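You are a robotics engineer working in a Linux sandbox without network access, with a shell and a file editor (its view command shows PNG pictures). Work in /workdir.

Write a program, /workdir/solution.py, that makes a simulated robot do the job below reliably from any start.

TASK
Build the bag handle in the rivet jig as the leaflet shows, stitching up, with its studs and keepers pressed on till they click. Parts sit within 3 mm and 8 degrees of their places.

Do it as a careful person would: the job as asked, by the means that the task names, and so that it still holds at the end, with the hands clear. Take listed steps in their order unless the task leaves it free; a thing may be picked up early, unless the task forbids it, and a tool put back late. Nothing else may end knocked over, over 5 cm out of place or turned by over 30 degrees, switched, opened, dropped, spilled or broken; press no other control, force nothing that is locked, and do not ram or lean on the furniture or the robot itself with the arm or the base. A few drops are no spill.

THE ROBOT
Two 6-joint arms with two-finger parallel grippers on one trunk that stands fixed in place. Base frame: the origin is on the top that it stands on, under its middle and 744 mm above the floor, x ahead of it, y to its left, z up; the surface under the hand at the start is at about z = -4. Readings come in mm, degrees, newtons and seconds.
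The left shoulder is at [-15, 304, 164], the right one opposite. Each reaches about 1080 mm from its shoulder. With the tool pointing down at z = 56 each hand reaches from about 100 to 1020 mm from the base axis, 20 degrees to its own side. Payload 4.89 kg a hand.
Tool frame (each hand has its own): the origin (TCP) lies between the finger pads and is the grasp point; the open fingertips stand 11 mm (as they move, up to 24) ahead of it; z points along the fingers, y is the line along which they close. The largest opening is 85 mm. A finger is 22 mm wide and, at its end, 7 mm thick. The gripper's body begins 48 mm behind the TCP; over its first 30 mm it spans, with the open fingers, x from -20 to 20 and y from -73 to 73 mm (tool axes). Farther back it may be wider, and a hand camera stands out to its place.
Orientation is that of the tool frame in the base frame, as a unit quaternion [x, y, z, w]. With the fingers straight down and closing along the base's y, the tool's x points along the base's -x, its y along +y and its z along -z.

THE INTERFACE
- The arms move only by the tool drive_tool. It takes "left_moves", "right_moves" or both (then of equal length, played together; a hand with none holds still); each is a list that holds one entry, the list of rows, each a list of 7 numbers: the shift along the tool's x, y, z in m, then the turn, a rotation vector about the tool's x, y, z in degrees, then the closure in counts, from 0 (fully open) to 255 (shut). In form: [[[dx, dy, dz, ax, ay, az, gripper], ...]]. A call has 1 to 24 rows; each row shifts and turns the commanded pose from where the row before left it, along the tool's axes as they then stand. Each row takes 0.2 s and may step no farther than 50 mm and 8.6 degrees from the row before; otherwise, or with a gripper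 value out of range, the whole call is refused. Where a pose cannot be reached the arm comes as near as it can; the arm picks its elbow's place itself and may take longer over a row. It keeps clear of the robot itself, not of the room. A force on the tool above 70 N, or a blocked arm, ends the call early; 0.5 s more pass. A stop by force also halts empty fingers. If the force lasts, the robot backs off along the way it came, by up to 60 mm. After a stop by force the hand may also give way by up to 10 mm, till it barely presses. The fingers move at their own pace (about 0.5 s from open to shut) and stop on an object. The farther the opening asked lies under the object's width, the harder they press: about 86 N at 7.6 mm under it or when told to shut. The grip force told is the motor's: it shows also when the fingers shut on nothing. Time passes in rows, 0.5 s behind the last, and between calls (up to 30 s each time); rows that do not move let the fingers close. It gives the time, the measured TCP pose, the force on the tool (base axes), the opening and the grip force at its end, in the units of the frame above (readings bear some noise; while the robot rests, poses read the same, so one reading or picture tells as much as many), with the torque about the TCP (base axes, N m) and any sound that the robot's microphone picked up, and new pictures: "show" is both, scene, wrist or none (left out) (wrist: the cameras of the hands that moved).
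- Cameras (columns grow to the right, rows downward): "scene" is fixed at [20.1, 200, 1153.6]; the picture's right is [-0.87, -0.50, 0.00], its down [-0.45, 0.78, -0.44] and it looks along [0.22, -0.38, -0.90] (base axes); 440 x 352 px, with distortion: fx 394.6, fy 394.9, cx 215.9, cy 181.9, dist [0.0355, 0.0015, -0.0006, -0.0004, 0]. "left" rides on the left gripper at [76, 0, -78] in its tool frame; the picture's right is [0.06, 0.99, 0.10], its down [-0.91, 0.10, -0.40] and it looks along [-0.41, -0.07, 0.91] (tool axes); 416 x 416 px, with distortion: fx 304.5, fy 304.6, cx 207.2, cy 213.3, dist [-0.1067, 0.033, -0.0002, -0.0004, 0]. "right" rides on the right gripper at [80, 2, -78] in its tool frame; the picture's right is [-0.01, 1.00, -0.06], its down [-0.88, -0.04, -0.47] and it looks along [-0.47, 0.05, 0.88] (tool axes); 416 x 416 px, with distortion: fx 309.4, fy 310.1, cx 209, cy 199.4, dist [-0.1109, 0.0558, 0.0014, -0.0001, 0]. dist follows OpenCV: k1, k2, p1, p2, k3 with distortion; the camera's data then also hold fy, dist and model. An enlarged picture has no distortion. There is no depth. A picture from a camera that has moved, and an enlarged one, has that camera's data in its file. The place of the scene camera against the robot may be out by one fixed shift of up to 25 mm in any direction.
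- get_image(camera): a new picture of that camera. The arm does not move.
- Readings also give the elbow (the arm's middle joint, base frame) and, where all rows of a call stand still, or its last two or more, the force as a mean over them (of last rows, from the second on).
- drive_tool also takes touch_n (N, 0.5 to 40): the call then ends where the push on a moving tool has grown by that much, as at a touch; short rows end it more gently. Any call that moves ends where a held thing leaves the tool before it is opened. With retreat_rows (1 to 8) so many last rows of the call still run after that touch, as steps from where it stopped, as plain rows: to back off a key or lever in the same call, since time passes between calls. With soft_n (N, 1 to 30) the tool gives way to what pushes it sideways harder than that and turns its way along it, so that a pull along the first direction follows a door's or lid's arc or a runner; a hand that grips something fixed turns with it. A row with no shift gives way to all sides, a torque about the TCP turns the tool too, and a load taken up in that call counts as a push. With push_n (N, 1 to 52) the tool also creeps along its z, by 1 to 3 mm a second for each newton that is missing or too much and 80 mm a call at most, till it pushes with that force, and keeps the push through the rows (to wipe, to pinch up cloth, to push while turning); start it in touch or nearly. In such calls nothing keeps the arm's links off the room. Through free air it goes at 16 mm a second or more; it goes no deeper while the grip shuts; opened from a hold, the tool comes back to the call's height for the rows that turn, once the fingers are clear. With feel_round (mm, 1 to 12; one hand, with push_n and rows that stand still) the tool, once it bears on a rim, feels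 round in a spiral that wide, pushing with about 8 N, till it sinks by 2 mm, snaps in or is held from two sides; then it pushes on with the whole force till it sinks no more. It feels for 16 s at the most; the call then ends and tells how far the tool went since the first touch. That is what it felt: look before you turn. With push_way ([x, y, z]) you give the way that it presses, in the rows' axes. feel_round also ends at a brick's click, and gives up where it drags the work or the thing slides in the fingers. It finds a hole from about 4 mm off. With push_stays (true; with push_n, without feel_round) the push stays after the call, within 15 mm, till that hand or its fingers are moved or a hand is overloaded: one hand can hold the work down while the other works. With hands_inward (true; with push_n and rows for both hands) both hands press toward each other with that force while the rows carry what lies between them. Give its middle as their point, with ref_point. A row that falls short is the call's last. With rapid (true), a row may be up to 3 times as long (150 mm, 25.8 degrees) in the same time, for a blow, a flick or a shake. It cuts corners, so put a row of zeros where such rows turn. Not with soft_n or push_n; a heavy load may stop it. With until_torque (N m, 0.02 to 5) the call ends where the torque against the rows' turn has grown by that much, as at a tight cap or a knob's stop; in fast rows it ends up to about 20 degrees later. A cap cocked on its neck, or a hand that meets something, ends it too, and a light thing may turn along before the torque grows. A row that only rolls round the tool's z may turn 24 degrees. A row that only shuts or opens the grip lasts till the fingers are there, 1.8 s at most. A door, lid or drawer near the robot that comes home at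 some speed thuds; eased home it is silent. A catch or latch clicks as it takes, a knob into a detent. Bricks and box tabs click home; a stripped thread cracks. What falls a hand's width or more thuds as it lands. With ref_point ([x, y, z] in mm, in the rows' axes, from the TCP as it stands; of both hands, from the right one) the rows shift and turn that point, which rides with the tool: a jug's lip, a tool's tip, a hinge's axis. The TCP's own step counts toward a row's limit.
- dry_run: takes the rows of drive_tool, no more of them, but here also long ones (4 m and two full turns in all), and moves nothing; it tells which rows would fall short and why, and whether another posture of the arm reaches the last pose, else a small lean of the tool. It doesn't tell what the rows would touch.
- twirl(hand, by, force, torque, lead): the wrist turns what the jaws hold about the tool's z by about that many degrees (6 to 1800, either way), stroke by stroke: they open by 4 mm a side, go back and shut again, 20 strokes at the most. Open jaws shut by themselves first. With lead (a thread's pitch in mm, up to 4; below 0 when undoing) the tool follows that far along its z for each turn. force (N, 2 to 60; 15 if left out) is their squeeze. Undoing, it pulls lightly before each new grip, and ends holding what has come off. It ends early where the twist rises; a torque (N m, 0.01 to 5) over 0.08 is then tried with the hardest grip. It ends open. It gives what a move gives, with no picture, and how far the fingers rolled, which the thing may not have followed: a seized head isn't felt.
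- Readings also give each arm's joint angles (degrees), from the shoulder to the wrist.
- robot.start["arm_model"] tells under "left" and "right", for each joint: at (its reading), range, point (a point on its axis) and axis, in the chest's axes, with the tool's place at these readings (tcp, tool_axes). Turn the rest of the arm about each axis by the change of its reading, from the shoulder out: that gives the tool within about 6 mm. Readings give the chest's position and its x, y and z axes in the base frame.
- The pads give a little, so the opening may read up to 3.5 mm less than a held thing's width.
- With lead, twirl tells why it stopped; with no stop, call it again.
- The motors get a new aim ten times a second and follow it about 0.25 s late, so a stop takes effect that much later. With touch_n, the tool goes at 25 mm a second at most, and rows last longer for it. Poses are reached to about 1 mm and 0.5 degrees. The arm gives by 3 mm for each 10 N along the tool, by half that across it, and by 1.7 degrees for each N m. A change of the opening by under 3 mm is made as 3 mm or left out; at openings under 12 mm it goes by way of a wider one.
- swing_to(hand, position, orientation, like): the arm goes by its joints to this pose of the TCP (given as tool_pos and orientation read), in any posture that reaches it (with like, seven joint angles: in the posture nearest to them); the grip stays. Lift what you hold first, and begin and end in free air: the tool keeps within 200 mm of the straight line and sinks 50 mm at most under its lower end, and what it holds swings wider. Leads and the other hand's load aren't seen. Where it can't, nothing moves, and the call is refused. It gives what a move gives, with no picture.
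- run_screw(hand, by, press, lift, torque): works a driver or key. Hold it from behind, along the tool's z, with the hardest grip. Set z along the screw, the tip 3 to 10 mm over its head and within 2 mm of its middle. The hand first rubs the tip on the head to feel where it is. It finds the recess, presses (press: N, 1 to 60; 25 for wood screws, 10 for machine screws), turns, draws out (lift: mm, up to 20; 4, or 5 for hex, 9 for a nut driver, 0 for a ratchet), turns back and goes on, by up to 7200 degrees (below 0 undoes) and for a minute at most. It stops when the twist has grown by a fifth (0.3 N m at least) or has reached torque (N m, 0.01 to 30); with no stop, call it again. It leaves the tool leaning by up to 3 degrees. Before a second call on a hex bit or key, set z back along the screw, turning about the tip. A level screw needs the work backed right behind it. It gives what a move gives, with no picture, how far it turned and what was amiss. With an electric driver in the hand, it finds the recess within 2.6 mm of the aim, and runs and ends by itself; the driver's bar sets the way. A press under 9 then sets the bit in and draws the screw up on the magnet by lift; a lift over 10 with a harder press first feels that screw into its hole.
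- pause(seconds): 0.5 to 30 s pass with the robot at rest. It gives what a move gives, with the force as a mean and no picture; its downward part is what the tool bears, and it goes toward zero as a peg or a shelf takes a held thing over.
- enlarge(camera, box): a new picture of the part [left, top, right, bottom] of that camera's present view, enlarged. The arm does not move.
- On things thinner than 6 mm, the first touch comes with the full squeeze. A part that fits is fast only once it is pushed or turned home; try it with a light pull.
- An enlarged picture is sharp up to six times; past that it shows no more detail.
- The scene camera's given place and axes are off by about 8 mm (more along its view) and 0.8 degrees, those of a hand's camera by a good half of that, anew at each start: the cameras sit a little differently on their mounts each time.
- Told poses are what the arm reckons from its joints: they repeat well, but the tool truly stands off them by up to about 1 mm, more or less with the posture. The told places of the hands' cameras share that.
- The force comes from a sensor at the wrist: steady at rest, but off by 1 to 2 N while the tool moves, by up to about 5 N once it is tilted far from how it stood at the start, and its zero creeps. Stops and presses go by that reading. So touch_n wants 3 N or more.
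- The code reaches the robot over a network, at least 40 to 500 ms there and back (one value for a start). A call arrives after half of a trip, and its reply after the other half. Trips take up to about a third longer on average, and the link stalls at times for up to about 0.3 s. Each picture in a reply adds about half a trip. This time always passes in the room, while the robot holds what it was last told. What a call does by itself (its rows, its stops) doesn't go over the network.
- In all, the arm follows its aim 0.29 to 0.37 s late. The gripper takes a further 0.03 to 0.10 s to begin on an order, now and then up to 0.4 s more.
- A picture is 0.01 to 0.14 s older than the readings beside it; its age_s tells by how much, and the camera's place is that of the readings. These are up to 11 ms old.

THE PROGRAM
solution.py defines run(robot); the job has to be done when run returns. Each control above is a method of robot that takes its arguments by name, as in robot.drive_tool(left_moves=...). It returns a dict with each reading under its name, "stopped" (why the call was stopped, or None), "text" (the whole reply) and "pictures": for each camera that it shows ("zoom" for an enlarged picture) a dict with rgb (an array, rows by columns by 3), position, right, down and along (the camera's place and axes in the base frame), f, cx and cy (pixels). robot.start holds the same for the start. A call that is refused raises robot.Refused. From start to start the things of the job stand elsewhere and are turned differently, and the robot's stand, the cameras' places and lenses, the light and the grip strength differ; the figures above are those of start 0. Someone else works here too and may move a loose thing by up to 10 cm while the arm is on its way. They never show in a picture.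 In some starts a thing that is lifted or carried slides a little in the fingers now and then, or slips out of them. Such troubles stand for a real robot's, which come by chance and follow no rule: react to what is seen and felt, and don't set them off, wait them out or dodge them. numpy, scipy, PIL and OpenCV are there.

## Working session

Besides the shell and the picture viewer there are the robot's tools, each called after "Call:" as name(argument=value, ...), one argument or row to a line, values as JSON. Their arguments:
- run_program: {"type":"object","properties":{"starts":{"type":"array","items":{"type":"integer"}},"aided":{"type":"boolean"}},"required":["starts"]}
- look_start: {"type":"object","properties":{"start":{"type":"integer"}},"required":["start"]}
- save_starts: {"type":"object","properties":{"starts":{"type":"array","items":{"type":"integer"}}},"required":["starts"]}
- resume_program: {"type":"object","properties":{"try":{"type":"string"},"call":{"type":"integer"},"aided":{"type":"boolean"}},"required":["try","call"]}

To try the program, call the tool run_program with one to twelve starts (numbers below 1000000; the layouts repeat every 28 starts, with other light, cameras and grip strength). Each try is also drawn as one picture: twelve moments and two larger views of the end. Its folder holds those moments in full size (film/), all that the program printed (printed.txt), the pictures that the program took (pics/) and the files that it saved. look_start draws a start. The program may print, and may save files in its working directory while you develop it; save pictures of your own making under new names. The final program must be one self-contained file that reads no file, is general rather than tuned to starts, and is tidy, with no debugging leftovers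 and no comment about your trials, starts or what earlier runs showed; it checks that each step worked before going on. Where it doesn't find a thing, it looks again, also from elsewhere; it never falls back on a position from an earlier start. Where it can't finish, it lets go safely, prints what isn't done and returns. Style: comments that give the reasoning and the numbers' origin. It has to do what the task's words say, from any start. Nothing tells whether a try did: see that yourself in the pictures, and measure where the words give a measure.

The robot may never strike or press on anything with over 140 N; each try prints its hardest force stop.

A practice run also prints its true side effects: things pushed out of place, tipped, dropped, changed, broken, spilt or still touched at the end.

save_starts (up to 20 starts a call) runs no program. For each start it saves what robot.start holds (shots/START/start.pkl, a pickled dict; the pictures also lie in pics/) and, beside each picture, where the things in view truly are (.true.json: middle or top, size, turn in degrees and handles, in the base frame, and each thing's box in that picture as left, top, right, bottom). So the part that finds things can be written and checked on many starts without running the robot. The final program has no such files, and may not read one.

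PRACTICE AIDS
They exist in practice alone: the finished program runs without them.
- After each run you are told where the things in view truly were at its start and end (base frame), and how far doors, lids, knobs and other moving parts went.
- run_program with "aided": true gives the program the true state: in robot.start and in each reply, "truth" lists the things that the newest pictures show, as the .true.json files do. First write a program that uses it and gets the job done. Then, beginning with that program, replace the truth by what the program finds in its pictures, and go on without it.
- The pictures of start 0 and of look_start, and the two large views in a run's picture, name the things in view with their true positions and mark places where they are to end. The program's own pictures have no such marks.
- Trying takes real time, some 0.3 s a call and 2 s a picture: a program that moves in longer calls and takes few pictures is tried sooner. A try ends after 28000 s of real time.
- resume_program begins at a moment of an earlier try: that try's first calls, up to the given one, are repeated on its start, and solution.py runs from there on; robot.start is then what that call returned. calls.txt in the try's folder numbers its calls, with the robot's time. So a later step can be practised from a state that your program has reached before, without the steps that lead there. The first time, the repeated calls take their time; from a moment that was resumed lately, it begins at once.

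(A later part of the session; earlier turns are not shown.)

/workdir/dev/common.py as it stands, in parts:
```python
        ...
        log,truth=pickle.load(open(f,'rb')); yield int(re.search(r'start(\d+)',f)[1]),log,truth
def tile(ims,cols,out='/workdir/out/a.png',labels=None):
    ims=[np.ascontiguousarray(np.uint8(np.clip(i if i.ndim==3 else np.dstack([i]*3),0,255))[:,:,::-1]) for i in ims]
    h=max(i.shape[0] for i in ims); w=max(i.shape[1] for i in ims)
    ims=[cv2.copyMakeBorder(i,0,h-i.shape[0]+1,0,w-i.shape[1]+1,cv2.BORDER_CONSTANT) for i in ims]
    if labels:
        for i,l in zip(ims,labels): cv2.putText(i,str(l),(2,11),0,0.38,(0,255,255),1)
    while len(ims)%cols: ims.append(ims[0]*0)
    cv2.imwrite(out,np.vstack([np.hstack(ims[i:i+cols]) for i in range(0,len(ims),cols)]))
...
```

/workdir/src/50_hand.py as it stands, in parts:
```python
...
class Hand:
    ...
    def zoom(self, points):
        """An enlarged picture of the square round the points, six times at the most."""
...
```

Call:
run_program(
  starts=[294,295,296,297,298,299,300,301,302,303,304,305],
)

```text
start 294: the program ran to its end; ended at 745 s after 488 calls; force stops 0; side effects: none; picture: runs/072_start294/film.png
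truly, at the start (base frame, mm): stitched black top strip middle [272.0, 288.0, 16.0], turned -180.0 degrees; red core strip middle [273.0, 406.0, 16.0], turned 12.0 degrees; beige lining strip middle [272.0, 344.0, 16.0], turned -175.0 degrees; brown ring tab middle [401.0, -244.0, 17.0], turned -70.0 degrees; brown ring tab middle [456.0, -223.0, 17.0], turned -70.0 degrees; brass rivet post middle [268.0, -375.0, 7.0], turned -141.0 degrees; brass rivet post middle [426.0, 23.0, 7.0], turned 106.0 degrees; brass rivet post middle [319.0, -293.0, 7.0], turned 151.0 degrees; brass rivet post middle [389.0, -330.0, 7.0], turned -142.0 degrees; brass rivet post middle [547.0, -166.0, 7.0], turned -160.0 degrees; brass keeper middle [225.0, -326.0, 3.0], turned 70.0 degrees; brass keeper middle [382.0, -83.0, 3.0], turned -124.0 degrees; silver dome stud middle [360.0, 39.0, 4.0], turned -109.0 degrees; silver dome stud middle [357.0, -480.0, 4.0], turned -89.0 degrees; silver dome stud middle [106.0, 12.0, 4.0], turned 87.0 degrees; silver dome stud middle [340.0, 15.0, 4.0], turned -127.0 degrees
truly, at the end (base frame, mm): stitched black top strip middle [274.0, 1.0, 22.0], turned 104.0 degrees; red core strip middle [274.0, 1.0, 26.0], turned 104.0 degrees; beige lining strip middle [274.0, 1.0, 29.0], turned 104.0 degrees; brown ring tab middle [310.0, -142.0, 26.0], turned -76.0 degrees; brass keeper middle [252.0, 91.0, 28.0], turned 104.0 degrees; brass keeper middle [297.0, -88.0, 28.0], turned -76.0 degrees; silver dome stud middle [275.0, 2.0, 38.0], turned -116.0 degrees; silver dome stud middle [261.0, 58.0, 38.0], turned -5.0 degrees; silver dome stud middle [288.0, -55.0, 38.0], turned -55.0 degrees; silver dome stud middle [304.0, -122.0, 38.0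], turned -13.0 degrees; leather rest middle [271.0, 343.0, 5.0], turned -90.0 degrees; tab rest middle [427.0, -231.0, 6.0], turned -70.0 degrees
The handle is built; all studs and keepers have clicked.

start 295: the program ran to its end; ended at 1201 s after 632 calls; force stops 0; side effects: none; picture: runs/072_start295/film.png
truly, at the start (base frame, mm): stitched black top strip middle [300.0, 418.0, 14.0], turned -180.0 degrees; red core strip middle [288.0, 472.0, 14.0], turned -176.0 degrees; beige lining strip middle [316.0, 362.0, 14.0], turned 0.0 degrees; brown ring tab middle [215.0, -207.0, 14.0], turned -88.0 degrees; brown ring tab middle [281.0, -219.0, 14.0], turned -100.0 degrees; brass rivet post middle [67.0, 117.0, 4.0], turned 32.0 degrees; brass rivet post middle [352.0, -117.0, 4.0], turned 154.0 degrees; brass rivet post middle [475.0, -226.0, 4.0], turned 158.0 degrees; brass keeper middle [326.0, -297.0, 0.0], turned 112.0 degrees; silver dome stud middle [441.0, -355.0, 1.0], turned 163.0 degrees; silver dome stud middle [168.0, -5.0, 1.0], turned 166.0 degrees; silver dome stud middle [49.0, -179.0, 1.0], turned -146.0 degrees; leaflet middle [552.0, 117.0, 134.0], turned -79.0 degrees; tab rest middle [246.0, -203.0, 3.0], turned -88.0 degrees
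truly, at the end (base frame, mm): stitched black top strip middle [203.0, 87.0, 19.0], turned -75.0 degrees; red core strip middle [203.0, 87.0, 23.0], turned 105.0 degrees; beige lining strip middle [203.0, 89.0, 26.0], turned -75.0 degrees; brown ring tab middle [166.0, 228.0, 23.0], turned 105.0 degrees; brown ring tab middle [240.0, -54.0, 23.0], turned -75.0 degrees; brass keeper middle [180.0, 177.0, 25.0], turned 105.0 degrees; brass keeper middle [226.0, 1.0, 25.0], turned -75.0 degrees; silver dome stud middle [188.0, 143.0, 35.0], turned 140.0 degrees; silver dome stud middle [234.0, -33.0, 35.0], turned -176.0 degrees; silver dome stud middle [202.0, 88.0, 35.0], turned 175.0 degrees; silver dome stud middle [171.0, 209.0, 35.0], turned -40.0 degrees; silver dome stud middle [217.0, 33.0, 35.0], turned 124.0 degrees; leather rest middle [301.0, 417.0, 3.0], turned -73.0 degrees; tab rest middle [250.0, -204.0, 3.0], turned -88.0 degrees; leaflet middle [552.0, 117.0, 134.0], turned -79.0 degrees
Trying again: the ring tab slipped out of the fingers.
Trying again: the beige strip slipped out of the fingers.
Trying again: the keeper slipped out of the fingers.
The handle is built; all studs and keepers have clicked.

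start 296: the program ran to its end; ended at 1177 s after 638 calls; force stops 0; side effects: none; picture: runs/072_start296/film.png
truly, at the start (base frame, mm): beige lining strip middle [266.0, 231.0, 19.0], turned -161.0 degrees; red core strip middle [240.0, 359.0, 19.0], turned 1.0 degrees; stitched black top strip middle [257.0, 290.0, 19.0], turned 11.0 degrees; brown ring tab middle [267.0, -406.0, 18.0], turned -93.0 degrees; brown ring tab middle [325.0, -423.0, 18.0], turned -93.0 degrees; brass rivet post middle [362.0, -321.0, 9.0], turned -165.0 degrees; brass rivet post middle [387.0, -510.0, 9.0], turned 120.0 degrees; brass rivet post middle [233.0, -498.0, 9.0], turned -114.0 degrees; brass keeper middle [372.0, -264.0, 5.0], turned 15.0 degrees; brass keeper middle [422.0, -15.0, 5.0], turned 28.0 degrees; silver dome stud middle [431.0, -130.0, 6.0], turned -167.0 degrees; silver dome stud middle [424.0, -299.0, 6.0], turned -152.0 degrees; silver dome stud middle [617.0, -414.0, 6.0], turned 15.0 degrees; silver dome stud middle [456.0, -175.0, 6.0], turned 34.0 degrees; silver dome stud middle [428.0, -406.0, 6.0], turned -6.0 degrees; leaflet middle [610.0, -5.0, 134.0], turned -82.0 degrees
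truly, at the end (base frame, mm): beige lining strip middle [291.0, -82.0, 24.0], turned 99.0 degrees; red core strip middle [291.0, -81.0, 28.0], turned -81.0 degrees; stitched black top strip middle [291.0, -82.0, 31.0], turned 99.0 degrees; brown ring tab middle [313.0, -226.0, 28.0], turned -81.0 degrees; brown ring tab middle [268.0, 63.0, 28.0], turned 99.0 degrees; brass keeper middle [305.0, -172.0, 30.0], turned 99.0 degrees; brass keeper middle [277.0, 8.0, 30.0], turned 99.0 degrees; silver dome stud middle [299.0, -138.0, 40.0], turned -155.0 degrees; silver dome stud middle [271.0, 42.0, 40.0], turned 58.0 degrees; silver dome stud middle [310.0, -205.0, 40.0], turned -26.0 degrees; tab rest middle [298.0, -405.0, 8.0], turned -93.0 degrees; leather rest middle [252.0, 293.0, 8.0], turned -79.0 degrees
Trying again: the keeper could not be got between the fingers.
The handle is built; all studs and keepers have clicked.

start 297: the program ran to its end; ended at 1195 s after 723 calls; force stops 0; side effects: none; picture: runs/072_start297/film.png
truly, at the start (base frame, mm): beige lining strip middle [217.0, 172.0, 16.0], turned 46.0 degrees; red core strip middle [145.0, 259.0, 16.0], turned -136.0 degrees; stitched black top strip middle [172.0, 215.0, 16.0], turned -136.0 degrees; brown ring tab middle [427.0, -437.0, 17.0], turned -66.0 degrees; brass rivet post middle [348.0, -42.0, 7.0], turned 95.0 degrees; brass rivet post middle [473.0, -179.0, 7.0], turned -107.0 degrees; brass rivet post middle [420.0, -313.0, 7.0], turned 34.0 degrees; brass keeper middle [449.0, -261.0, 3.0], turned 63.0 degrees; brass keeper middle [227.0, -124.0, 3.0], turned -71.0 degrees; silver dome stud middle [399.0, -51.0, 4.0], turned 32.0 degrees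; silver dome stud middle [228.0, -612.0, 4.0], turned 166.0 degrees; silver dome stud middle [495.0, -519.0, 4.0], turned -22.0 degrees; leaflet middle [640.0, -147.0, 126.0], turned -84.0 degrees; tab rest middle [397.0, -447.0, 6.0], turned -66.0 degrees
truly, at the end (base frame, mm): red core strip middle [305.0, -135.0, 26.0], turned 104.0 degrees; stitched black top strip middle [305.0, -135.0, 30.0], turned -76.0 degrees; brown ring tab middle [270.0, 10.0, 26.0], turned 104.0 degrees; brown ring tab middle [341.0, -279.0, 26.0], turned -76.0 degrees; brass keeper middle [327.0, -225.0, 28.0], turned 104.0 degrees; brass keeper middle [282.0, -44.0, 28.0], turned -76.0 degrees; silver dome stud middle [336.0, -259.0, 39.0], turned 81.0 degrees; silver dome stud middle [319.0, -192.0, 39.0], turned 35.0 degrees; silver dome stud middle [275.0, -11.0, 39.0], turned 134.0 degrees; tab rest middle [398.0, -448.0, 6.0], turned -67.0 degrees; leather rest middle [178.0, 213.0, 6.0], turned -49.0 degrees
Trying again: the ring tab slipped out of the fingers.
Trying again: the ring tab could not be got between the fingers.
Trying again: the ring tab slipped out of the fingers.
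Trying again: the ring tab could not be got between the fingers.
Trying again: the dome stud slipped out of the fingers.
The handle is built; all studs and keepers have clicked.

start 298: the program ran to its end; ended at 1163 s after 595 calls; force stops 0; side effects: none; picture: runs/072_start298/film.png
truly, at the start (base frame, mm): stitched black top strip middle [129.0, 155.0, 16.0], turned -172.0 degrees; red core strip middle [106.0, 265.0, 16.0], turned -173.0 degrees; beige lining strip middle [118.0, 212.0, 16.0], turned -171.0 degrees; brown ring tab middle [285.0, -471.0, 17.0], turned -64.0 degrees; brown ring tab middle [337.0, -439.0, 17.0], turned -34.0 degrees; brass rivet post middle [457.0, -403.0, 7.0], turned -118.0 degrees; brass rivet post middle [357.0, -85.0, 7.0], turned 110.0 degrees; brass rivet post middle [558.0, -473.0, 7.0], turned -29.0 degrees; brass rivet post middle [190.0, -339.0, 7.0], turned -148.0 degrees; brass rivet post middle [413.0, -346.0, 7.0], turned -4.0 degrees; brass keeper middle [454.0, -490.0, 3.0], turned -162.0 degrees; brass keeper middle [376.0, -330.0, 3.0], turned 178.0 degrees; silver dome stud middle [77.0, -206.0, 4.0], turned 3.0 degrees; silver dome stud middle [375.0, -593.0, 4.0], turned -90.0 degrees; silver dome stud middle [331.0, -141.0, 4.0], turned 179.0 degrees; silver dome stud middle [292.0, -609.0, 4.0], turned -20.0 degrees
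truly, at the end (base frame, mm): stitched black top strip middle [233.0, -117.0, 22.0], turned 102.0 degrees; red core strip middle [233.0, -117.0, 26.0], turned 102.0 degrees; beige lining strip middle [234.0, -117.0, 30.0], turned -78.0 degrees; brown ring tab middle [202.0, 30.0, 26.0], turned 102.0 degrees; brown ring tab middle [265.0, -263.0, 26.0], turned -79.0 degrees; brass rivet post middle [220.0, -60.0, 27.0], turned 113.0 degrees; brass keeper middle [253.0, -209.0, 28.0], turned -78.0 degrees; brass keeper middle [214.0, -26.0, 28.0], turned -77.0 degrees; silver dome stud middle [206.0, 8.0, 39.0], turned -49.0 degrees; silver dome stud middle [246.0, -175.0, 39.0], turned 8.0 degrees; silver dome stud middle [261.0, -243.0, 39.0], turned 101.0 degrees; silver dome stud middle [220.0, -60.0, 39.0], turned 92.0 degrees; silver dome stud middle [233.0, -117.0, 39.0], turned 147.0 degrees; tab rest middle [307.0, -451.0, 6.0], turned -64.0 degrees
Trying again: the rivet post could not be got between the fingers.
The handle is built; all studs and keepers have clicked.

start 299: the program ran to its end; ended at 783 s after 530 calls; force stops 0; side effects: none; picture: runs/072_start299/film.png
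truly, at the start (base frame, mm): stitched black top strip middle [205.0, 219.0, 18.0], turned 3.0 degrees; red core strip middle [184.0, 333.0, 18.0], turned -175.0 degrees; beige lining strip middle [197.0, 276.0, 18.0], turned -175.0 degrees; brown ring tab middle [176.0, -282.0, 17.0], turned -106.0 degrees; brown ring tab middle [226.0, -311.0, 17.0], turned -130.0 degrees; brass rivet post middle [380.0, 77.0, 7.0], turned -50.0 degrees; brass rivet post middle [413.0, 27.0, 7.0], turned 77.0 degrees; brass rivet post middle [340.0, -448.0, 7.0], turned 32.0 degrees; brass rivet post middle [336.0, -388.0, 7.0], turned 70.0 degrees; brass keeper middle [445.0, -64.0, 3.0], turned -76.0 degrees; brass keeper middle [584.0, -287.0, 3.0], turned 79.0 degrees; silver dome stud middle [403.0, -462.0, 4.0], turned 159.0 degrees; silver dome stud middle [483.0, -219.0, 4.0], turned 80.0 degrees; silver dome stud middle [235.0, -435.0, 4.0], turned 129.0 degrees; silver dome stud middle [479.0, -369.0, 4.0], turned 130.0 degrees; leaflet middle [626.0, 18.0, 128.0], turned -78.0 degrees
truly, at the end (base frame, mm): stitched black top strip middle [305.0, -36.0, 21.0], turned -80.0 degrees; red core strip middle [304.0, -36.0, 24.0], turned 100.0 degrees; beige lining strip middle [305.0, -36.0, 27.0], turned 100.0 degrees; brown ring tab middle [282.0, 96.0, 24.0], turned 100.0 degrees; brown ring tab middle [328.0, -168.0, 24.0], turned -79.0 degrees; brass rivet post middle [304.0, -36.0, 25.0], turned 28.0 degrees; brass rivet post middle [285.0, 78.0, 25.0], turned -136.0 degrees; brass rivet post middle [314.0, -88.0, 25.0], turned 64.0 degrees; brass keeper middle [290.0, 47.0, 26.0], turned -80.0 degrees; silver dome stud middle [285.0, 78.0, 36.0], turned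 27.0 degrees; silver dome stud middle [324.0, -150.0, 36.0], turned 39.0 degrees; tab rest middle [210.0, -291.0, 7.0], turned -106.0 degrees; leather rest middle [197.0, 276.0, 7.0], turned -82.0 degrees
Trying again: the ring tab could not be got between the fingers.
The handle is built; all studs and keepers have clicked.

start 300: the program ran to its end; ended at 878 s after 567 calls; force stops 0; side effects: none; picture: runs/072_start300/film.png
truly, at the start (base frame, mm): beige lining strip middle [262.0, 236.0, 13.0], turned -6.0 degrees; red core strip middle [270.0, 366.0, 13.0], turned 0.0 degrees; stitched black top strip middle [267.0, 298.0, 13.0], turned 180.0 degrees; brown ring tab middle [291.0, -439.0, 14.0], turned -53.0 degrees; brown ring tab middle [339.0, -402.0, 14.0], turned -52.0 degrees; brass rivet post middle [502.0, -466.0, 4.0], turned 175.0 degrees; brass rivet post middle [525.0, -332.0, 4.0], turned 103.0 degrees; brass keeper middle [583.0, -471.0, 0.0], turned 64.0 degrees; brass keeper middle [195.0, -162.0, 0.0], turned 60.0 degrees; silver dome stud middle [439.0, -213.0, 1.0], turned 26.0 degrees; silver dome stud middle [461.0, -399.0, 1.0], turned 50.0 degrees; silver dome stud middle [269.0, -484.0, 1.0], turned 137.0 degrees; silver dome stud middle [435.0, -97.0, 1.0], turned -173.0 degrees; leaflet middle [613.0, -8.0, 135.0], turned -76.0 degrees; tab rest middle [313.0, -418.0, 3.0], turned -53.0 degrees
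truly, at the end (base frame, mm): stitched black top strip middle [299.0, -60.0, 25.0], turned 100.0 degrees; brown ring tab middle [274.0, 79.0, 21.0], turned 100.0 degrees; brown ring tab middle [325.0, -199.0, 21.0], turned -80.0 degrees; brass rivet post middle [322.0, -179.0, 23.0], turned -89.0 degrees; brass rivet post middle [310.0, -115.0, 23.0], turned -84.0 degrees; brass rivet post middle [300.0, -60.0, 23.0], turned 152.0 degrees; brass keeper middle [283.0, 26.0, 24.0], turned 100.0 degrees; brass keeper middle [315.0, -147.0, 24.0], turned 100.0 degrees; silver dome stud middle [300.0, -60.0, 34.0], turned -180.0 degrees; silver dome stud middle [322.0, -179.0, 34.0], turned 123.0 degrees; silver dome stud middle [310.0, -115.0, 34.0], turned 134.0 degrees; silver dome stud middle [290.0, -6.0, 34.0], turned -118.0 degrees; silver dome stud middle [278.0, 59.0, 34.0], turned 177.0 degrees; tab rest middle [313.0, -418.0, 3.0], turned -53.0 degrees; leather rest middle [267.0, 300.0, 3.0], turned -95.0 degrees
Trying again: the dome stud could not be got between the fingers.
The handle is built; all studs and keepers have clicked.

start 301: the program ran to its end; ended at 869 s after 520 calls; force stops 0; side effects: none; picture: runs/072_start301/film.png
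truly, at the start (base frame, mm): beige lining strip middle [295.0, 310.0, 17.0], turned 19.0 degrees; red core strip middle [286.0, 374.0, 17.0], turned 3.0 degrees; stitched black top strip middle [297.0, 248.0, 17.0], turned -160.0 degrees; brown ring tab middle [276.0, -363.0, 16.0], turned -68.0 degrees; brown ring tab middle [327.0, -328.0, 16.0], turned -63.0 degrees; brass rivet post middle [260.0, -48.0, 7.0], turned -172.0 degrees; brass rivet post middle [460.0, -82.0, 7.0], turned -94.0 degrees; brass rivet post middle [447.0, 6.0, 7.0], turned 130.0 degrees; brass rivet post middle [365.0, -467.0, 7.0], turned 90.0 degrees; brass keeper middle [653.0, -370.0, 3.0], turned -145.0 degrees; brass keeper middle [327.0, -493.0, 3.0], turned -46.0 degrees; silver dome stud middle [513.0, -410.0, 3.0], turned 173.0 degrees; silver dome stud middle [403.0, 26.0, 3.0], turned -88.0 degrees; silver dome stud middle [508.0, -157.0, 3.0], turned 119.0 degrees; silver dome stud middle [498.0, -299.0, 3.0], turned 37.0 degrees; silver dome stud middle [416.0, -374.0, 3.0], turned -120.0 degrees
truly, at the end (base frame, mm): beige lining strip middle [312.0, -37.0, 21.0], turned -85.0 degrees; red core strip middle [312.0, -37.0, 24.0], turned -85.0 degrees; stitched black top strip middle [312.0, -37.0, 28.0], turned 95.0 degrees; brown ring tab middle [324.0, -178.0, 24.0], turned -85.0 degrees; brown ring tab middle [300.0, 105.0, 24.0], turned 95.0 degrees; brass rivet post middle [312.0, -37.0, 26.0], turned -153.0 degrees; brass rivet post middle [303.0, 84.0, 26.0], turned 35.0 degrees; brass keeper middle [319.0, -125.0, 26.0], turned -85.0 degrees; brass keeper middle [304.0, 51.0, 26.0], turned 95.0 degrees; silver dome stud middle [303.0, 84.0, 37.0],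 turned -12.0 degrees; silver dome stud middle [322.0, -158.0, 37.0], turned 161.0 degrees; silver dome stud middle [312.0, -37.0, 37.0], turned 149.0 degrees; silver dome stud middle [317.0, -92.0, 37.0], turned 131.0 degrees; silver dome stud middle [308.0, 19.0, 37.0], turned -66.0 degrees; tab rest middle [298.0, -340.0, 6.0], turned -63.0 degrees; leather rest middle [292.0, 314.0, 6.0], turned -86.0 degrees
The handle is built; all studs and keepers have clicked.

start 302: the program ran to its end; ended at 922 s after 528 calls; force stops 0; side effects: none; picture: runs/072_start302/film.png
truly, at the start (base frame, mm): stitched black top strip middle [235.0, 198.0, 17.0], turned 9.0 degrees; red core strip middle [224.0, 316.0, 17.0], turned -161.0 degrees; beige lining strip middle [226.0, 252.0, 17.0], turned 11.0 degrees; brown ring tab middle [367.0, -497.0, 18.0], turned -41.0 degrees; brown ring tab middle [413.0, -459.0, 18.0], turned -32.0 degrees; brass rivet post middle [469.0, -145.0, 8.0], turned 136.0 degrees; brass rivet post middle [504.0, -180.0, 8.0], turned -140.0 degrees; brass rivet post middle [199.0, -551.0, 8.0], turned 35.0 degrees; brass keeper middle [292.0, -665.0, 4.0], turned -149.0 degrees; brass keeper middle [555.0, -381.0, 4.0], turned -165.0 degrees; silver dome stud middle [430.0, -183.0, 5.0], turned 47.0 degrees; silver dome stud middle [315.0, -619.0, 5.0], turned -139.0 degrees; leaflet middle [655.0, -68.0, 141.0], turned -75.0 degrees
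truly, at the end (base frame, mm): stitched black top strip middle [317.0, -135.0, 22.0], turned -79.0 degrees; red core strip middle [317.0, -135.0, 25.0], turned 100.0 degrees; beige lining strip middle [317.0, -134.0, 28.0], turned -80.0 degrees; brown ring tab middle [292.0, 0.0, 25.0], turned 101.0 degrees; brown ring tab middle [343.0, -270.0, 25.0], turned -79.0 degrees; brass rivet post middle [296.0, -19.0, 26.0], turned 88.0 degrees; brass rivet post middle [327.0, -188.0, 26.0], turned -152.0 degrees; brass rivet post middle [308.0, -82.0, 26.0], turned 106.0 degrees; brass keeper middle [302.0, -50.0, 27.0], turned -79.0 degrees; brass keeper middle [333.0, -219.0, 27.0], turned -80.0 degrees; silver dome stud middle [327.0, -188.0, 37.0], turned -42.0 degrees; silver dome stud middle [318.0, -135.0, 37.0], turned -51.0 degrees; silver dome stud middle [339.0, -251.0, 37.0], turned -36.0 degrees; silver dome stud middle [296.0, -19.0, 37.0], turned -68.0 degrees; tab rest middle [385.0, -475.0, 7.0], turned -40.0 degrees; leather rest middle [226.0, 257.0, 7.0], turned -84.0 degrees
The handle is built; all studs and keepers have clicked.

start 303: the program ran to its end; ended at 843 s after 603 calls; force stops 0; side effects: none; picture: runs/072_start303/film.png
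truly, at the start (base frame, mm): stitched black top strip middle [311.0, 398.0, 12.0], turned -147.0 degrees; red core strip middle [286.0, 447.0, 12.0], turned 37.0 degrees; brown ring tab middle [218.0, -302.0, 10.0], turned -71.0 degrees; brown ring tab middle [272.0, -287.0, 11.0], turned -86.0 degrees; brass rivet post middle [399.0, 1.0, 0.0], turned -68.0 degrees; brass rivet post middle [416.0, -342.0, 0.0], turned -95.0 degrees; brass keeper middle [510.0, -381.0, -4.0], turned -111.0 degrees; brass keeper middle [458.0, -230.0, -4.0], turned 123.0 degrees; silver dome stud middle [407.0, -75.0, -3.0], turned 118.0 degrees; leaflet middle [634.0, 25.0, 123.0], turned -90.0 degrees
truly, at the end (base frame, mm): beige lining strip middle [267.0, 26.0, 20.0], turned -89.0 degrees; brown ring tab middle [265.0, 158.0, 17.0], turned 91.0 degrees; brown ring tab middle [269.0, -105.0, 17.0], turned -89.0 degrees; brass rivet post middle [267.0, 78.0, 18.0], turned -57.0 degrees; brass rivet post middle [268.0, -25.0, 18.0], turned 101.0 degrees; brass rivet post middle [268.0, 27.0, 18.0], turned 78.0 degrees; brass rivet post middle [269.0, -86.0, 18.0], turned -33.0 degrees; brass rivet post middle [266.0, 139.0, 18.0], turned -56.0 degrees; brass keeper middle [266.0, 109.0, 19.0], turned -89.0 degrees; brass keeper middle [269.0, -56.0, 19.0], turned -89.0 degrees; silver dome stud middle [267.0, 78.0, 28.0], turned 123.0 degrees; silver dome stud middle [268.0, -25.0, 28.0], turned -177.0 degrees; silver dome stud middle [269.0, -86.0, 28.0], turned -75.0 degrees; silver dome stud middle [268.0, 27.0, 28.0], turned 83.0 degrees; silver dome stud middle [266.0, 139.0, 28.0], turned 108.0 degrees; leather rest middle [315.0, 395.0, 1.0], turned -63.0 degrees
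Trying again: the rivet post slipped out of the fingers.
The handle is built; all studs and keepers have clicked.

start 304: the program ran to its end; ended at 850 s after 502 calls; force stops 0; side effects: none; picture: runs/072_start304/film.png
truly, at the start (base frame, mm): stitched black top strip middle [333.0, 507.0, 16.0], turned -174.0 degrees; red core strip middle [333.0, 576.0, 16.0], turned 22.0 degrees; beige lining strip middle [337.0, 446.0, 16.0], turned 12.0 degrees; brown ring tab middle [275.0, -224.0, 17.0], turned -31.0 degrees; brown ring tab middle [321.0, -185.0, 17.0], turned -49.0 degrees; brass rivet post middle [532.0, -207.0, 7.0], turned 129.0 degrees; brass rivet post middle [437.0, -225.0, 7.0], turned 4.0 degrees; brass keeper middle [373.0, 51.0, 3.0], turned 109.0 degrees; brass keeper middle [314.0, 282.0, 3.0], turned 144.0 degrees; silver dome stud middle [402.0, -169.0, 4.0], turned 178.0 degrees; leaflet middle [583.0, 199.0, 140.0], turned -79.0 degrees; tab rest middle [296.0, -203.0, 6.0], turned -49.0 degrees
truly, at the end (base frame, mm): stitched black top strip middle [250.0, 133.0, 22.0], turned 99.0 degrees; beige lining strip middle [250.0, 134.0, 29.0], turned -81.0 degrees; brown ring tab middle [273.0, -11.0, 25.0], turned -82.0 degrees; brown ring tab middle [228.0, 276.0, 25.0], turned 99.0 degrees; brass rivet post middle [270.0, 10.0, 27.0], turned -169.0 degrees; brass rivet post middle [231.0, 256.0, 27.0], turned 177.0 degrees; brass rivet post middle [241.0, 190.0, 27.0], turned -16.0 degrees; brass rivet post middle [251.0, 133.0, 27.0], turned 167.0 degrees; brass rivet post middle [260.0, 77.0, 27.0], turned 42.0 degrees; brass keeper middle [236.0, 223.0, 28.0], turned 99.0 degrees; brass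 keeper middle [265.0, 44.0, 28.0], turned 99.0 degrees; silver dome stud middle [241.0, 190.0, 38.0], turned 136.0 degrees; silver dome stud middle [260.0, 77.0, 38.0], turned -139.0 degrees; silver dome stud middle [231.0, 256.0, 38.0], turned -178.0 degrees; silver dome stud middle [251.0, 133.0, 38.0], turned -143.0 degrees; leather rest middle [334.0, 510.0, 6.0], turned -91.0 degrees
The handle is built; all studs and keepers have clicked.

start 305: the program ran to its end; ended at 874 s after 542 calls; force stops 0; side effects: none; picture: runs/072_start305/film.png
truly, at the start (base frame, mm): stitched black top strip middle [541.0, 396.0, 18.0], turned -12.0 degrees; red core strip middle [537.0, 455.0, 18.0], turned -10.0 degrees; beige lining strip middle [541.0, 338.0, 18.0], turned -8.0 degrees; brown ring tab middle [305.0, -165.0, 17.0], turned -95.0 degrees; brown ring tab middle [366.0, -168.0, 17.0], turned -97.0 degrees; brass rivet post middle [189.0, 67.0, 8.0], turned 22.0 degrees; brass rivet post middle [490.0, -5.0, 8.0], turned -82.0 degrees; brass rivet post middle [363.0, -40.0, 8.0], turned 69.0 degrees; brass rivet post middle [225.0, 197.0, 8.0], turned 59.0 degrees; brass rivet post middle [184.0, -336.0, 8.0], turned -61.0 degrees; brass keeper middle [465.0, 93.0, 4.0], turned 69.0 degrees; brass keeper middle [350.0, -326.0, 4.0], turned 144.0 degrees; silver dome stud middle [263.0, 210.0, 5.0], turned -135.0 degrees; silver dome stud middle [344.0, -277.0, 5.0], turned -64.0 degrees; silver dome stud middle [117.0, -36.0, 5.0], turned 157.0 degrees; silver dome stud middle [195.0, -257.0, 5.0], turned -171.0 degrees
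truly, at the end (base frame, mm): stitched black top strip middle [316.0, 147.0, 23.0], turned -98.0 degrees; red core strip middle [316.0, 147.0, 27.0], turned -98.0 degrees; beige lining strip middle [316.0, 148.0, 31.0], turned 82.0 degrees; brown ring tab middle [293.0, -2.0, 27.0], turned -98.0 degrees; brown ring tab middle [337.0, 298.0, 27.0], turned 82.0 degrees; brass keeper middle [330.0, 241.0, 29.0], turned 81.0 degrees; brass keeper middle [302.0, 54.0, 29.0], turned -98.0 degrees; silver dome stud middle [334.0, 277.0, 40.0], turned -149.0 degrees; silver dome stud middle [296.0, 20.0, 40.0], turned -109.0 degrees; silver dome stud middle [316.0, 148.0, 40.0], turned -78.0 degrees; silver dome stud middle [306.0, 89.0, 40.0], turned 123.0 degrees; silver dome stud middle [325.0, 207.0, 40.0], turned -130.0 degrees; leather rest middle [540.0, 394.0, 7.0], turned -92.0 degrees; tab rest middle [337.0, -152.0, 6.0], turned -90.0 degrees
The handle is built; all studs and keepers have clicked.
```

```bash
cd /workdir && ls runs/072_start294 runs/072_start294/film && ls runs/072_start294/pics | head -30
```

```text
runs/072_start294:
calls.txt
film
film.png
pics
printed.txt
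solution.py

runs/072_start294/film:
00_0s.png
01_34s.png
02_56s.png
03_91s.png
04_112s.png
05_179s.png
06_224s.png
07_318s.png
08_395s.png
09_549s.png
10_645s.png
11_745s.png
000_left.json
000_left.png
000_right.json
000_right.png
000_scene.json
000_scene.png
008_left.json
008_left.png
009_right.json
009_right.png
012_left.json
012_left.png
016_zoom.json
016_zoom.png
020_left.json
020_left.png
023_zoom.json
023_zoom.png
027_zoom.json
027_zoom.png
030_zoom.json
030_zoom.png
034_zoom.json
034_zoom.png
037_zoom.json
037_zoom.png
041_zoom.json
041_zoom.png
045_zoom.json
045_zoom.png
```

View /workdir/runs/072_start294/film.png

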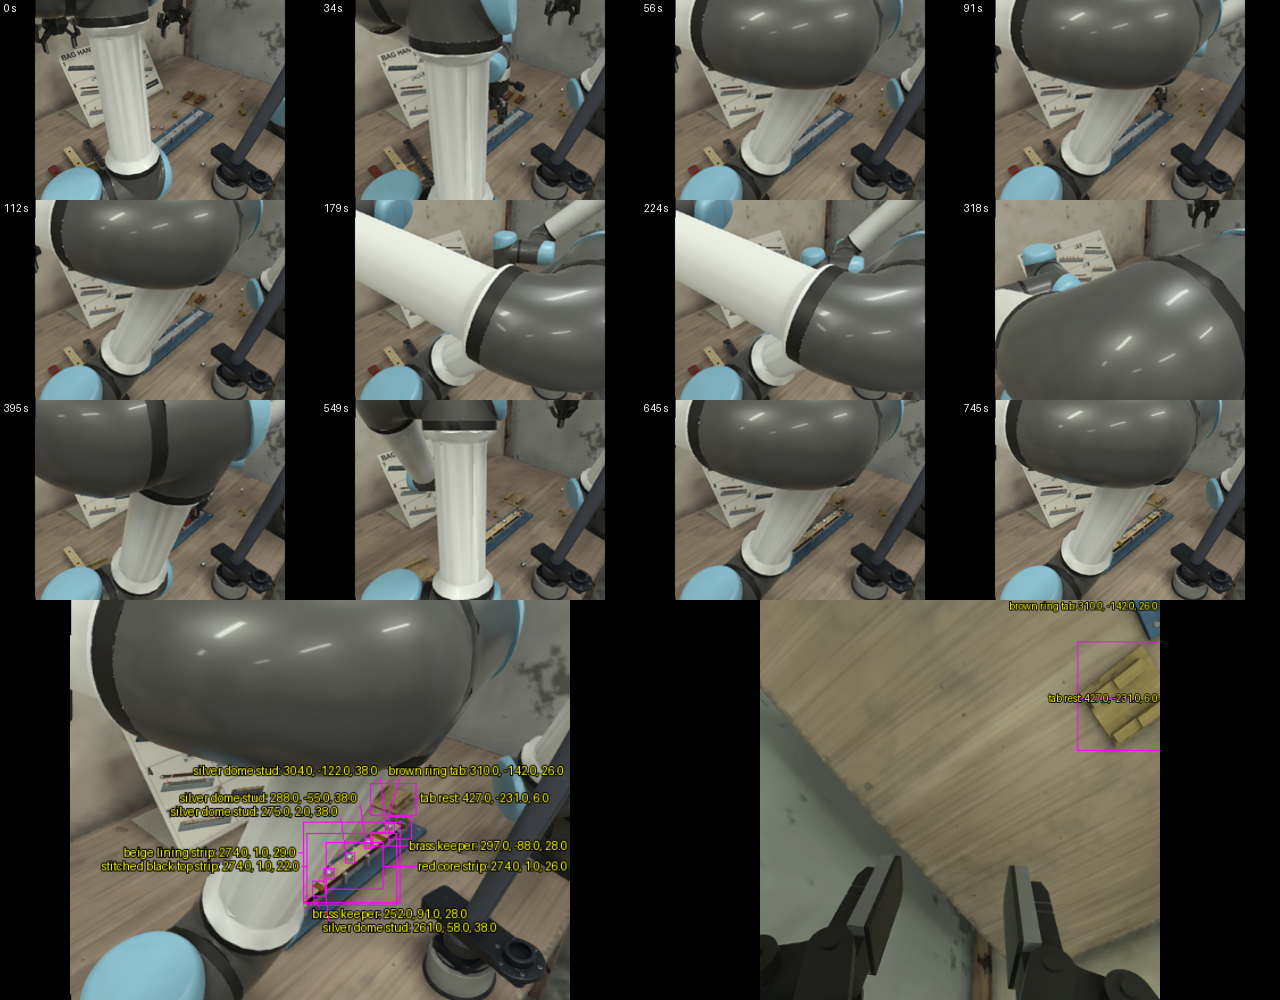

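```bash
cd /workdir && for s in 294 295 296; do echo $s; ls runs/072_start$s/pics/*.png | head -8 | xargs -n1 basename | tr '\n' ' '; echo; ls runs/072_start$s/pics/*.png | tail -8 | xargs -n1 basename | tr '\n' ' '; echo; done; cat src/95_run.py
```

```text
294
000_left.png 000_right.png 000_scene.png 008_left.png 009_right.png 012_left.png 016_zoom.png 020_left.png 
465_zoom.png 468_zoom.png 484_zoom.png 491_zoom.png 494_zoom.png 513_zoom.png 520_zoom.png 524_zoom.png 
295
000_left.png 000_right.png 000_scene.png 008_left.png 009_right.png 012_left.png 016_zoom.png 020_left.png 
615_zoom.png 630_zoom.png 645_right.png 649_right.png 652_zoom.png 655_zoom.png 662_zoom.png 668_zoom.png 
296
000_left.png 000_right.png 000_scene.png 008_left.png 009_right.png 013_left.png 017_zoom.png 021_left.png 
613_right.png 616_zoom.png 633_zoom.png 640_zoom.png 643_zoom.png 657_zoom.png 665_zoom.png 668_zoom.png 
def run(robot):
    place, builder = Workplace(robot), None
    try:
        order = place.read_leaflet()
        jig = place.find_jig()
        for hand in place.hands:
            place.calibrate(hand, jig)
            jig = hand.jig
        builder = Builder(place, order)
        builder.build()
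        print("The handle is built; all studs and keepers have clicked.")
    except Exception as reason:  # whatever it is, the hands still have to let go and get clear
        missing = collections.Counter(seat.name for seat in builder.to_do()) if builder else KIT
        listed = ", ".join(f"{count} x {KINDS[name].title}" for name, count in missing.items())
        print(f"The handle is not finished: {reason}. Still to be fitted: {listed}.")
    for hand in place.hands:
        with contextlib.suppress(Failed, Mishap, robot.Refused):
            if hand.held:
                builder.picker.set_down(hand.held.R.T)
    for hand in place.hands:
        with contextlib.suppress(Failed, Mishap, robot.Refused):
            hand.park()
```

```bash
cd /workdir && cat > /tmp/ends.py <<'E'
import sys,glob,cv2,numpy as np
run=sys.argv[1]; starts=sys.argv[2:]
rows=[]
for s in starts:
    fs=sorted(glob.glob(f'runs/{run}_start{s}/pics/*.png'),key=lambda f:int(f.split('/')[-1].split('_')[0]))
    pick=[f for f in fs if f.endswith('000_left.png')]+[f for f in fs if f.endswith('000_scene.png')]+[sorted(glob.glob(f'runs/{run}_start{s}/film/*.png'))[-1]]+fs[-1:]
    t=[]
    for f in pick:
        im=cv2.imread(f); h=330; im=cv2.resize(im,(int(im.shape[1]*h/im.shape[0]),h),interpolation=cv2.INTER_AREA)
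        cv2.putText(im,s+' '+f.split('/')[-1],(4,14),0,.45,(0,255,255),1); t.append(im)
    rows.append(np.hstack(t))
w=max(r.shape[1] for r in rows)
cv2.imwrite('out/a.png',np.vstack([np.pad(r,((0,0),(0,w-r.shape[1]),(0,0))) for r in rows]))
E
python3 /tmp/ends.py 072 294 295 296 297; cat src/40_leaflet.py | head -120; grep -n "def read_leaflet" -A32 src/*.py
```

```text
# ---------------------------------------------------------------------------------------------
# The leaflet
# ---------------------------------------------------------------------------------------------
# Places on the sheet are in sheet widths, to the right of and up from the middle of its lower
# edge. Its nine drawings of the jig, each 0.25 long: middle, fall to the right, darkness.
DRAWINGS = [((-0.319, 0.544), 0.076, 1.0), ((0, 0.521), 0.08, 0.5), ((0.319, 0.511), 0.076, 0.5),
            ((-0.319, 0.295), 0.074, 0.5), ((0, 0.298), 0.076, 0.5), ((0.319, 0.305), 0.076, 0.5),
            ((-0.319, 0.096), 0.076, 0.5), ((0, 0.118), 0.076, 1.0), ((0.319, 0.108), 0.0, 1.0)]
# The long strip that hovers over the jig in step 3 and in step 5, from end to end.
STRIP_IN_STEP = {3: ((0.235, 0.585), (0.405, 0.533)), 5: ((-0.085, 0.373), (0.085, 0.322))}
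SHEET_HEIGHT, STAND_DEPTH = 0.73, 0.46
SHEET_LEAN = 60.0  # degrees from the table


def on_sheet(sheet, table, places):
    """Base-frame points of places on a sheet (x, y of its foot, bearing of its back, width)."""
    x, y, yaw, width = (np.asarray(sheet, float)[..., i, None] for i in range(4))
    right, up = np.transpose(places)
    back = up * np.cos(np.radians(SHEET_LEAN))
    cos, sin = np.cos(np.radians(yaw)), np.sin(np.radians(yaw))
    return np.stack([x + width * (back * cos + right * sin), y + width * (back * sin - right * cos),
                     table + width * up * np.sin(np.radians(SHEET_LEAN))], -1)


def darkness(picture, reach):
    """0 on the brightest surface within `reach` pixels, 1 where the picture is black."""
    grey = cv2.GaussianBlur(picture.rgb.astype(np.float32).mean(2), (0, 0), 0.8)
    return 1 - grey / (ndimage.grey_closing(grey, size=reach) + 1)


def match_sheet(picture, table, guesses):
    """The sheet, near the best of the guesses, whose drawings fit the picture, and how well."""
    places, expected = [], []
    for middle, fall, dark in DRAWINGS:
        left, right = np.add(middle, (-0.125, fall / 2)), np.add(middle, (0.125, -fall / 2))
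        for point in np.linspace(left, right, 4):
            places += [point, point - (0.01, 0.04)]
            expected += [dark, 0]
        places += [left - (0.035, 0), right + (0.035, 0)]
        expected += [0, 0]
    expected = np.array(expected)
    span = np.ptp(picture.project(on_sheet(np.mean(guesses, 0), table, places))[:, 0])
    ink = cv2.GaussianBlur(darkness(picture, int(span / 9)), (0, 0), span / 90)
    hidden = np.float32(picture.fingers())

    def correlation(sheets):
        points = on_sheet(np.atleast_2d(sheets), table, places)
        pixels = picture.project(points)
        seen = picture.shows(points) & (picture.sample(hidden, pixels) == 0)
        count = seen.sum(1, keepdims=True) + 1e-6
        a, b = ((v - (v * seen).sum(1, keepdims=True) / count) * seen
                for v in (picture.sample(ink, pixels), expected))
        return ((a * b).sum(1) / np.sqrt((a * a).sum(1) * (b * b).sum(1) + 0.5)
                * np.minimum(1, count[:, 0] / (0.6 * len(places))))

    starts = guesses[np.argsort(-correlation(guesses))[:4]]
    fits = [descend(lambda s: -correlation(s)[0], start, (6, 6, 2, 10)) for start in starts]
    best = min(fits, key=lambda fit: fit.fun)
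    return best.x, -best.fun


def read_order(picture, sheet, table):
    """The long strips from the bottom up, or None if steps 3 and 5 do not tell them apart."""
    span = np.ptp(picture.project(on_sheet(sheet, table, [(-0.5, 0.3), (0.5, 0.3)]))[:, 0])
    ink, hidden = darkness(picture, int(span / 9)), np.float32(picture.fingers())
    shade = {}
    for step, ends in STRIP_IN_STEP.items():
        # The drawn strip is thin: try lines a little above and below and keep the darkest.
        lines = np.array([on_sheet(sheet, table, np.linspace(*ends, 15) + (0, rise))
                          for rise in np.linspace(-0.012, 0.012, 13)])
        pixels = picture.project(lines)
        if not picture.shows(lines).all() or picture.sample(hidden, pixels).any():
            return None
        shade[step] = np.median(picture.sample(ink, pixels), axis=1).max()
    note("shade", shade)
    if abs(shade[3] - shade[5]) < 0.15:  # printed black reads about 0.75, beige about 0.35
        return None
    return ("black", "beige") if shade[3] > shade[5] else ("beige", "black")


def leaflet_corners(sheet, table):
    """The corners of the wedge that the sheet and its stand fill."""
    face = on_sheet(sheet, table, list(itertools.product((-0.5, 0.5), (0, SHEET_HEIGHT))))
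    return np.vstack([face, face[::2] + heading(sheet[2]) * sheet[3] * STAND_DEPTH])


src/60_cell.py:85:    def read_leaflet(self):
src/60_cell.py-86-        """Find the leaflet and the table's sides. Returns the long strips from the bottom up."""
src/60_cell.py-87-        for hand in self.hands:
src/60_cell.py-88-            hand.rise(max(OVER_LEAFLET - hand.p[2], 0))
src/60_cell.py-89-        if not (self.right.park() and self.left.park()):
src/60_cell.py-90-            raise Failed("the arms find no way to their rests")
src/60_cell.py-91-        sides = [keep("side", hand.snap()) for hand in self.hands]
src/60_cell.py-92-        hand = self.left
src/60_cell.py-93-        guesses = corners(range(380, 660, 14), range(-330, 340, 15), range(-21, 22, 7),
src/60_cell.py-94-                          range(380, 480, 25))
src/60_cell.py-95-        for y, yaw in ((20, 0), (150, 20), (-100, -20), (20, 0)):
src/60_cell.py-96-            R = aim(yaw, 24)
src/60_cell.py-97-            if not hand.go_to_any((hand.camera_at((x, y, 460), R), R) for x in (180, 240, 300)):
src/60_cell.py-98-                continue
src/60_cell.py-99-            sheet, fit = match_sheet(keep("leaflet", hand.snap()), self.table, guesses)
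src/60_cell.py-100-            if fit < 0.75:  # a true match correlates with about 0.95
src/60_cell.py-101-                continue
src/60_cell.py-102-            self.fence(sheet, sides)
src/60_cell.py-103-            # Face it squarely, with the fingers swung up out of the way of its top row.
src/60_cell.py-104-            place = at_height(sheet, 380) - 250 * heading(sheet[2])
src/60_cell.py-105-            hand.go_to_any((hand.camera_at(place, R), R)
src/60_cell.py-106-                           for R in (aim(sheet[2], tilt) for tilt in (38, 32)))
src/60_cell.py-107-            picture = keep("sheet", hand.zoom(self.leaflet[:4]))
src/60_cell.py-108-            nearby = sheet + corners((-8, 0, 8), (-8, 0, 8), [0], [0])
src/60_cell.py-109-            sheet, fit = match_sheet(picture, self.table, nearby)
src/60_cell.py-110-            order = read_order(picture, sheet, self.table) if fit > 0.75 else None
src/60_cell.py-111-            note("leaflet", sheet, fit, order)
src/60_cell.py-112-            if order:
src/60_cell.py-113-                return order
src/60_cell.py-114-        raise Failed("the leaflet could not be read")
src/60_cell.py-115-
src/60_cell.py-116-    def find_jig(self):
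src/60_cell.py-117-        """The jig to within about 10 mm, from its blue plate."""
```

View /workdir/out/a.png

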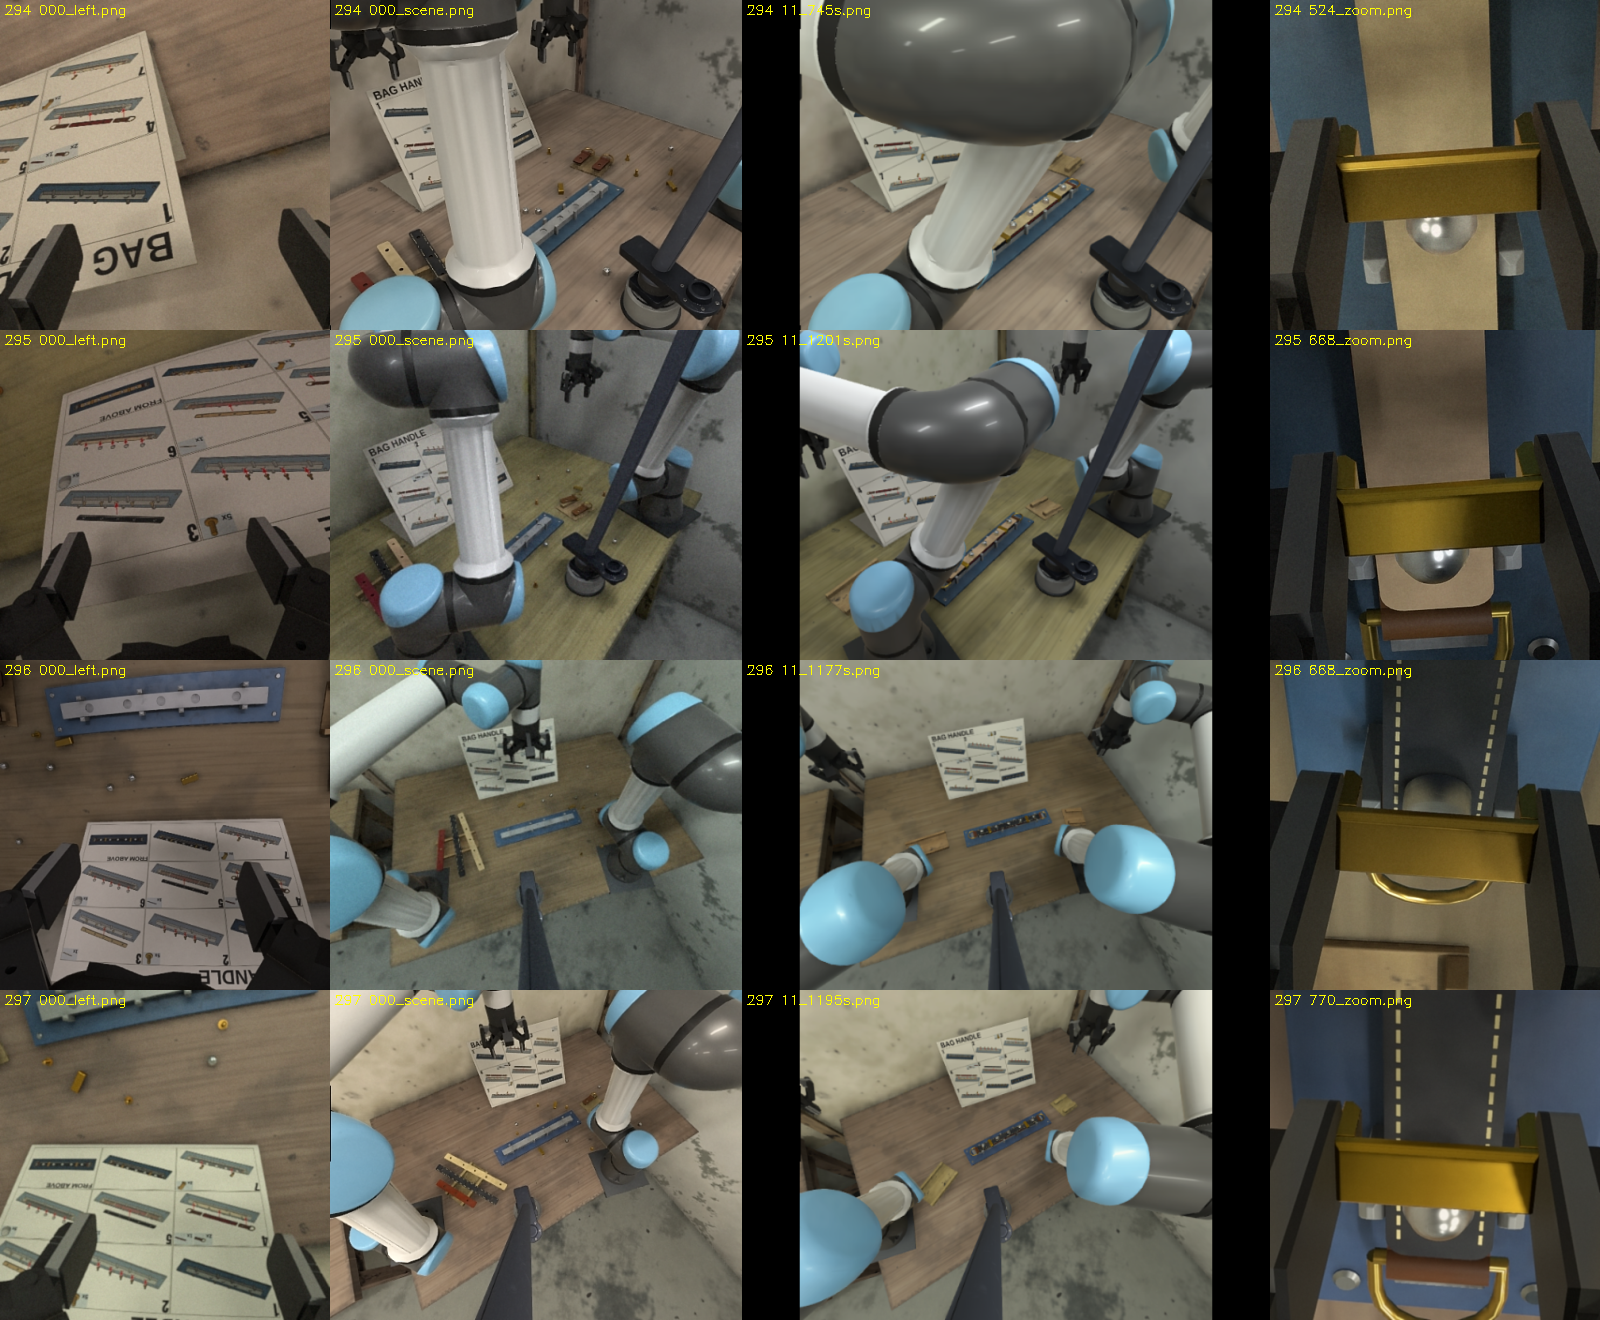

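```bash
cd /workdir && cat > /tmp/leaf.py <<'E'
import sys,glob,cv2,numpy as np
top={294:'beige',295:'beige',296:'black',297:'black',298:'beige',299:'beige',300:'black',301:'black',302:'beige',303:'beige',304:'beige',305:'beige'}
t=[]
for s in top:
    fs=sorted(glob.glob(f'runs/072_start{s}/pics/*zoom.png'),key=lambda f:int(f.split('/')[-1].split('_')[0]))
    im=cv2.imread(fs[0]); im=cv2.resize(im,(420,420),interpolation=cv2.INTER_AREA)
    cv2.putText(im,f'{s} built top: {top[s]}',(4,16),0,.6,(0,255,255),2); t.append(im)
cv2.imwrite('out/a.png',np.vstack([np.hstack(t[i:i+4]) for i in (0,4,8)]))
E
python3 /tmp/leaf.py
```

```text
(no output)
```

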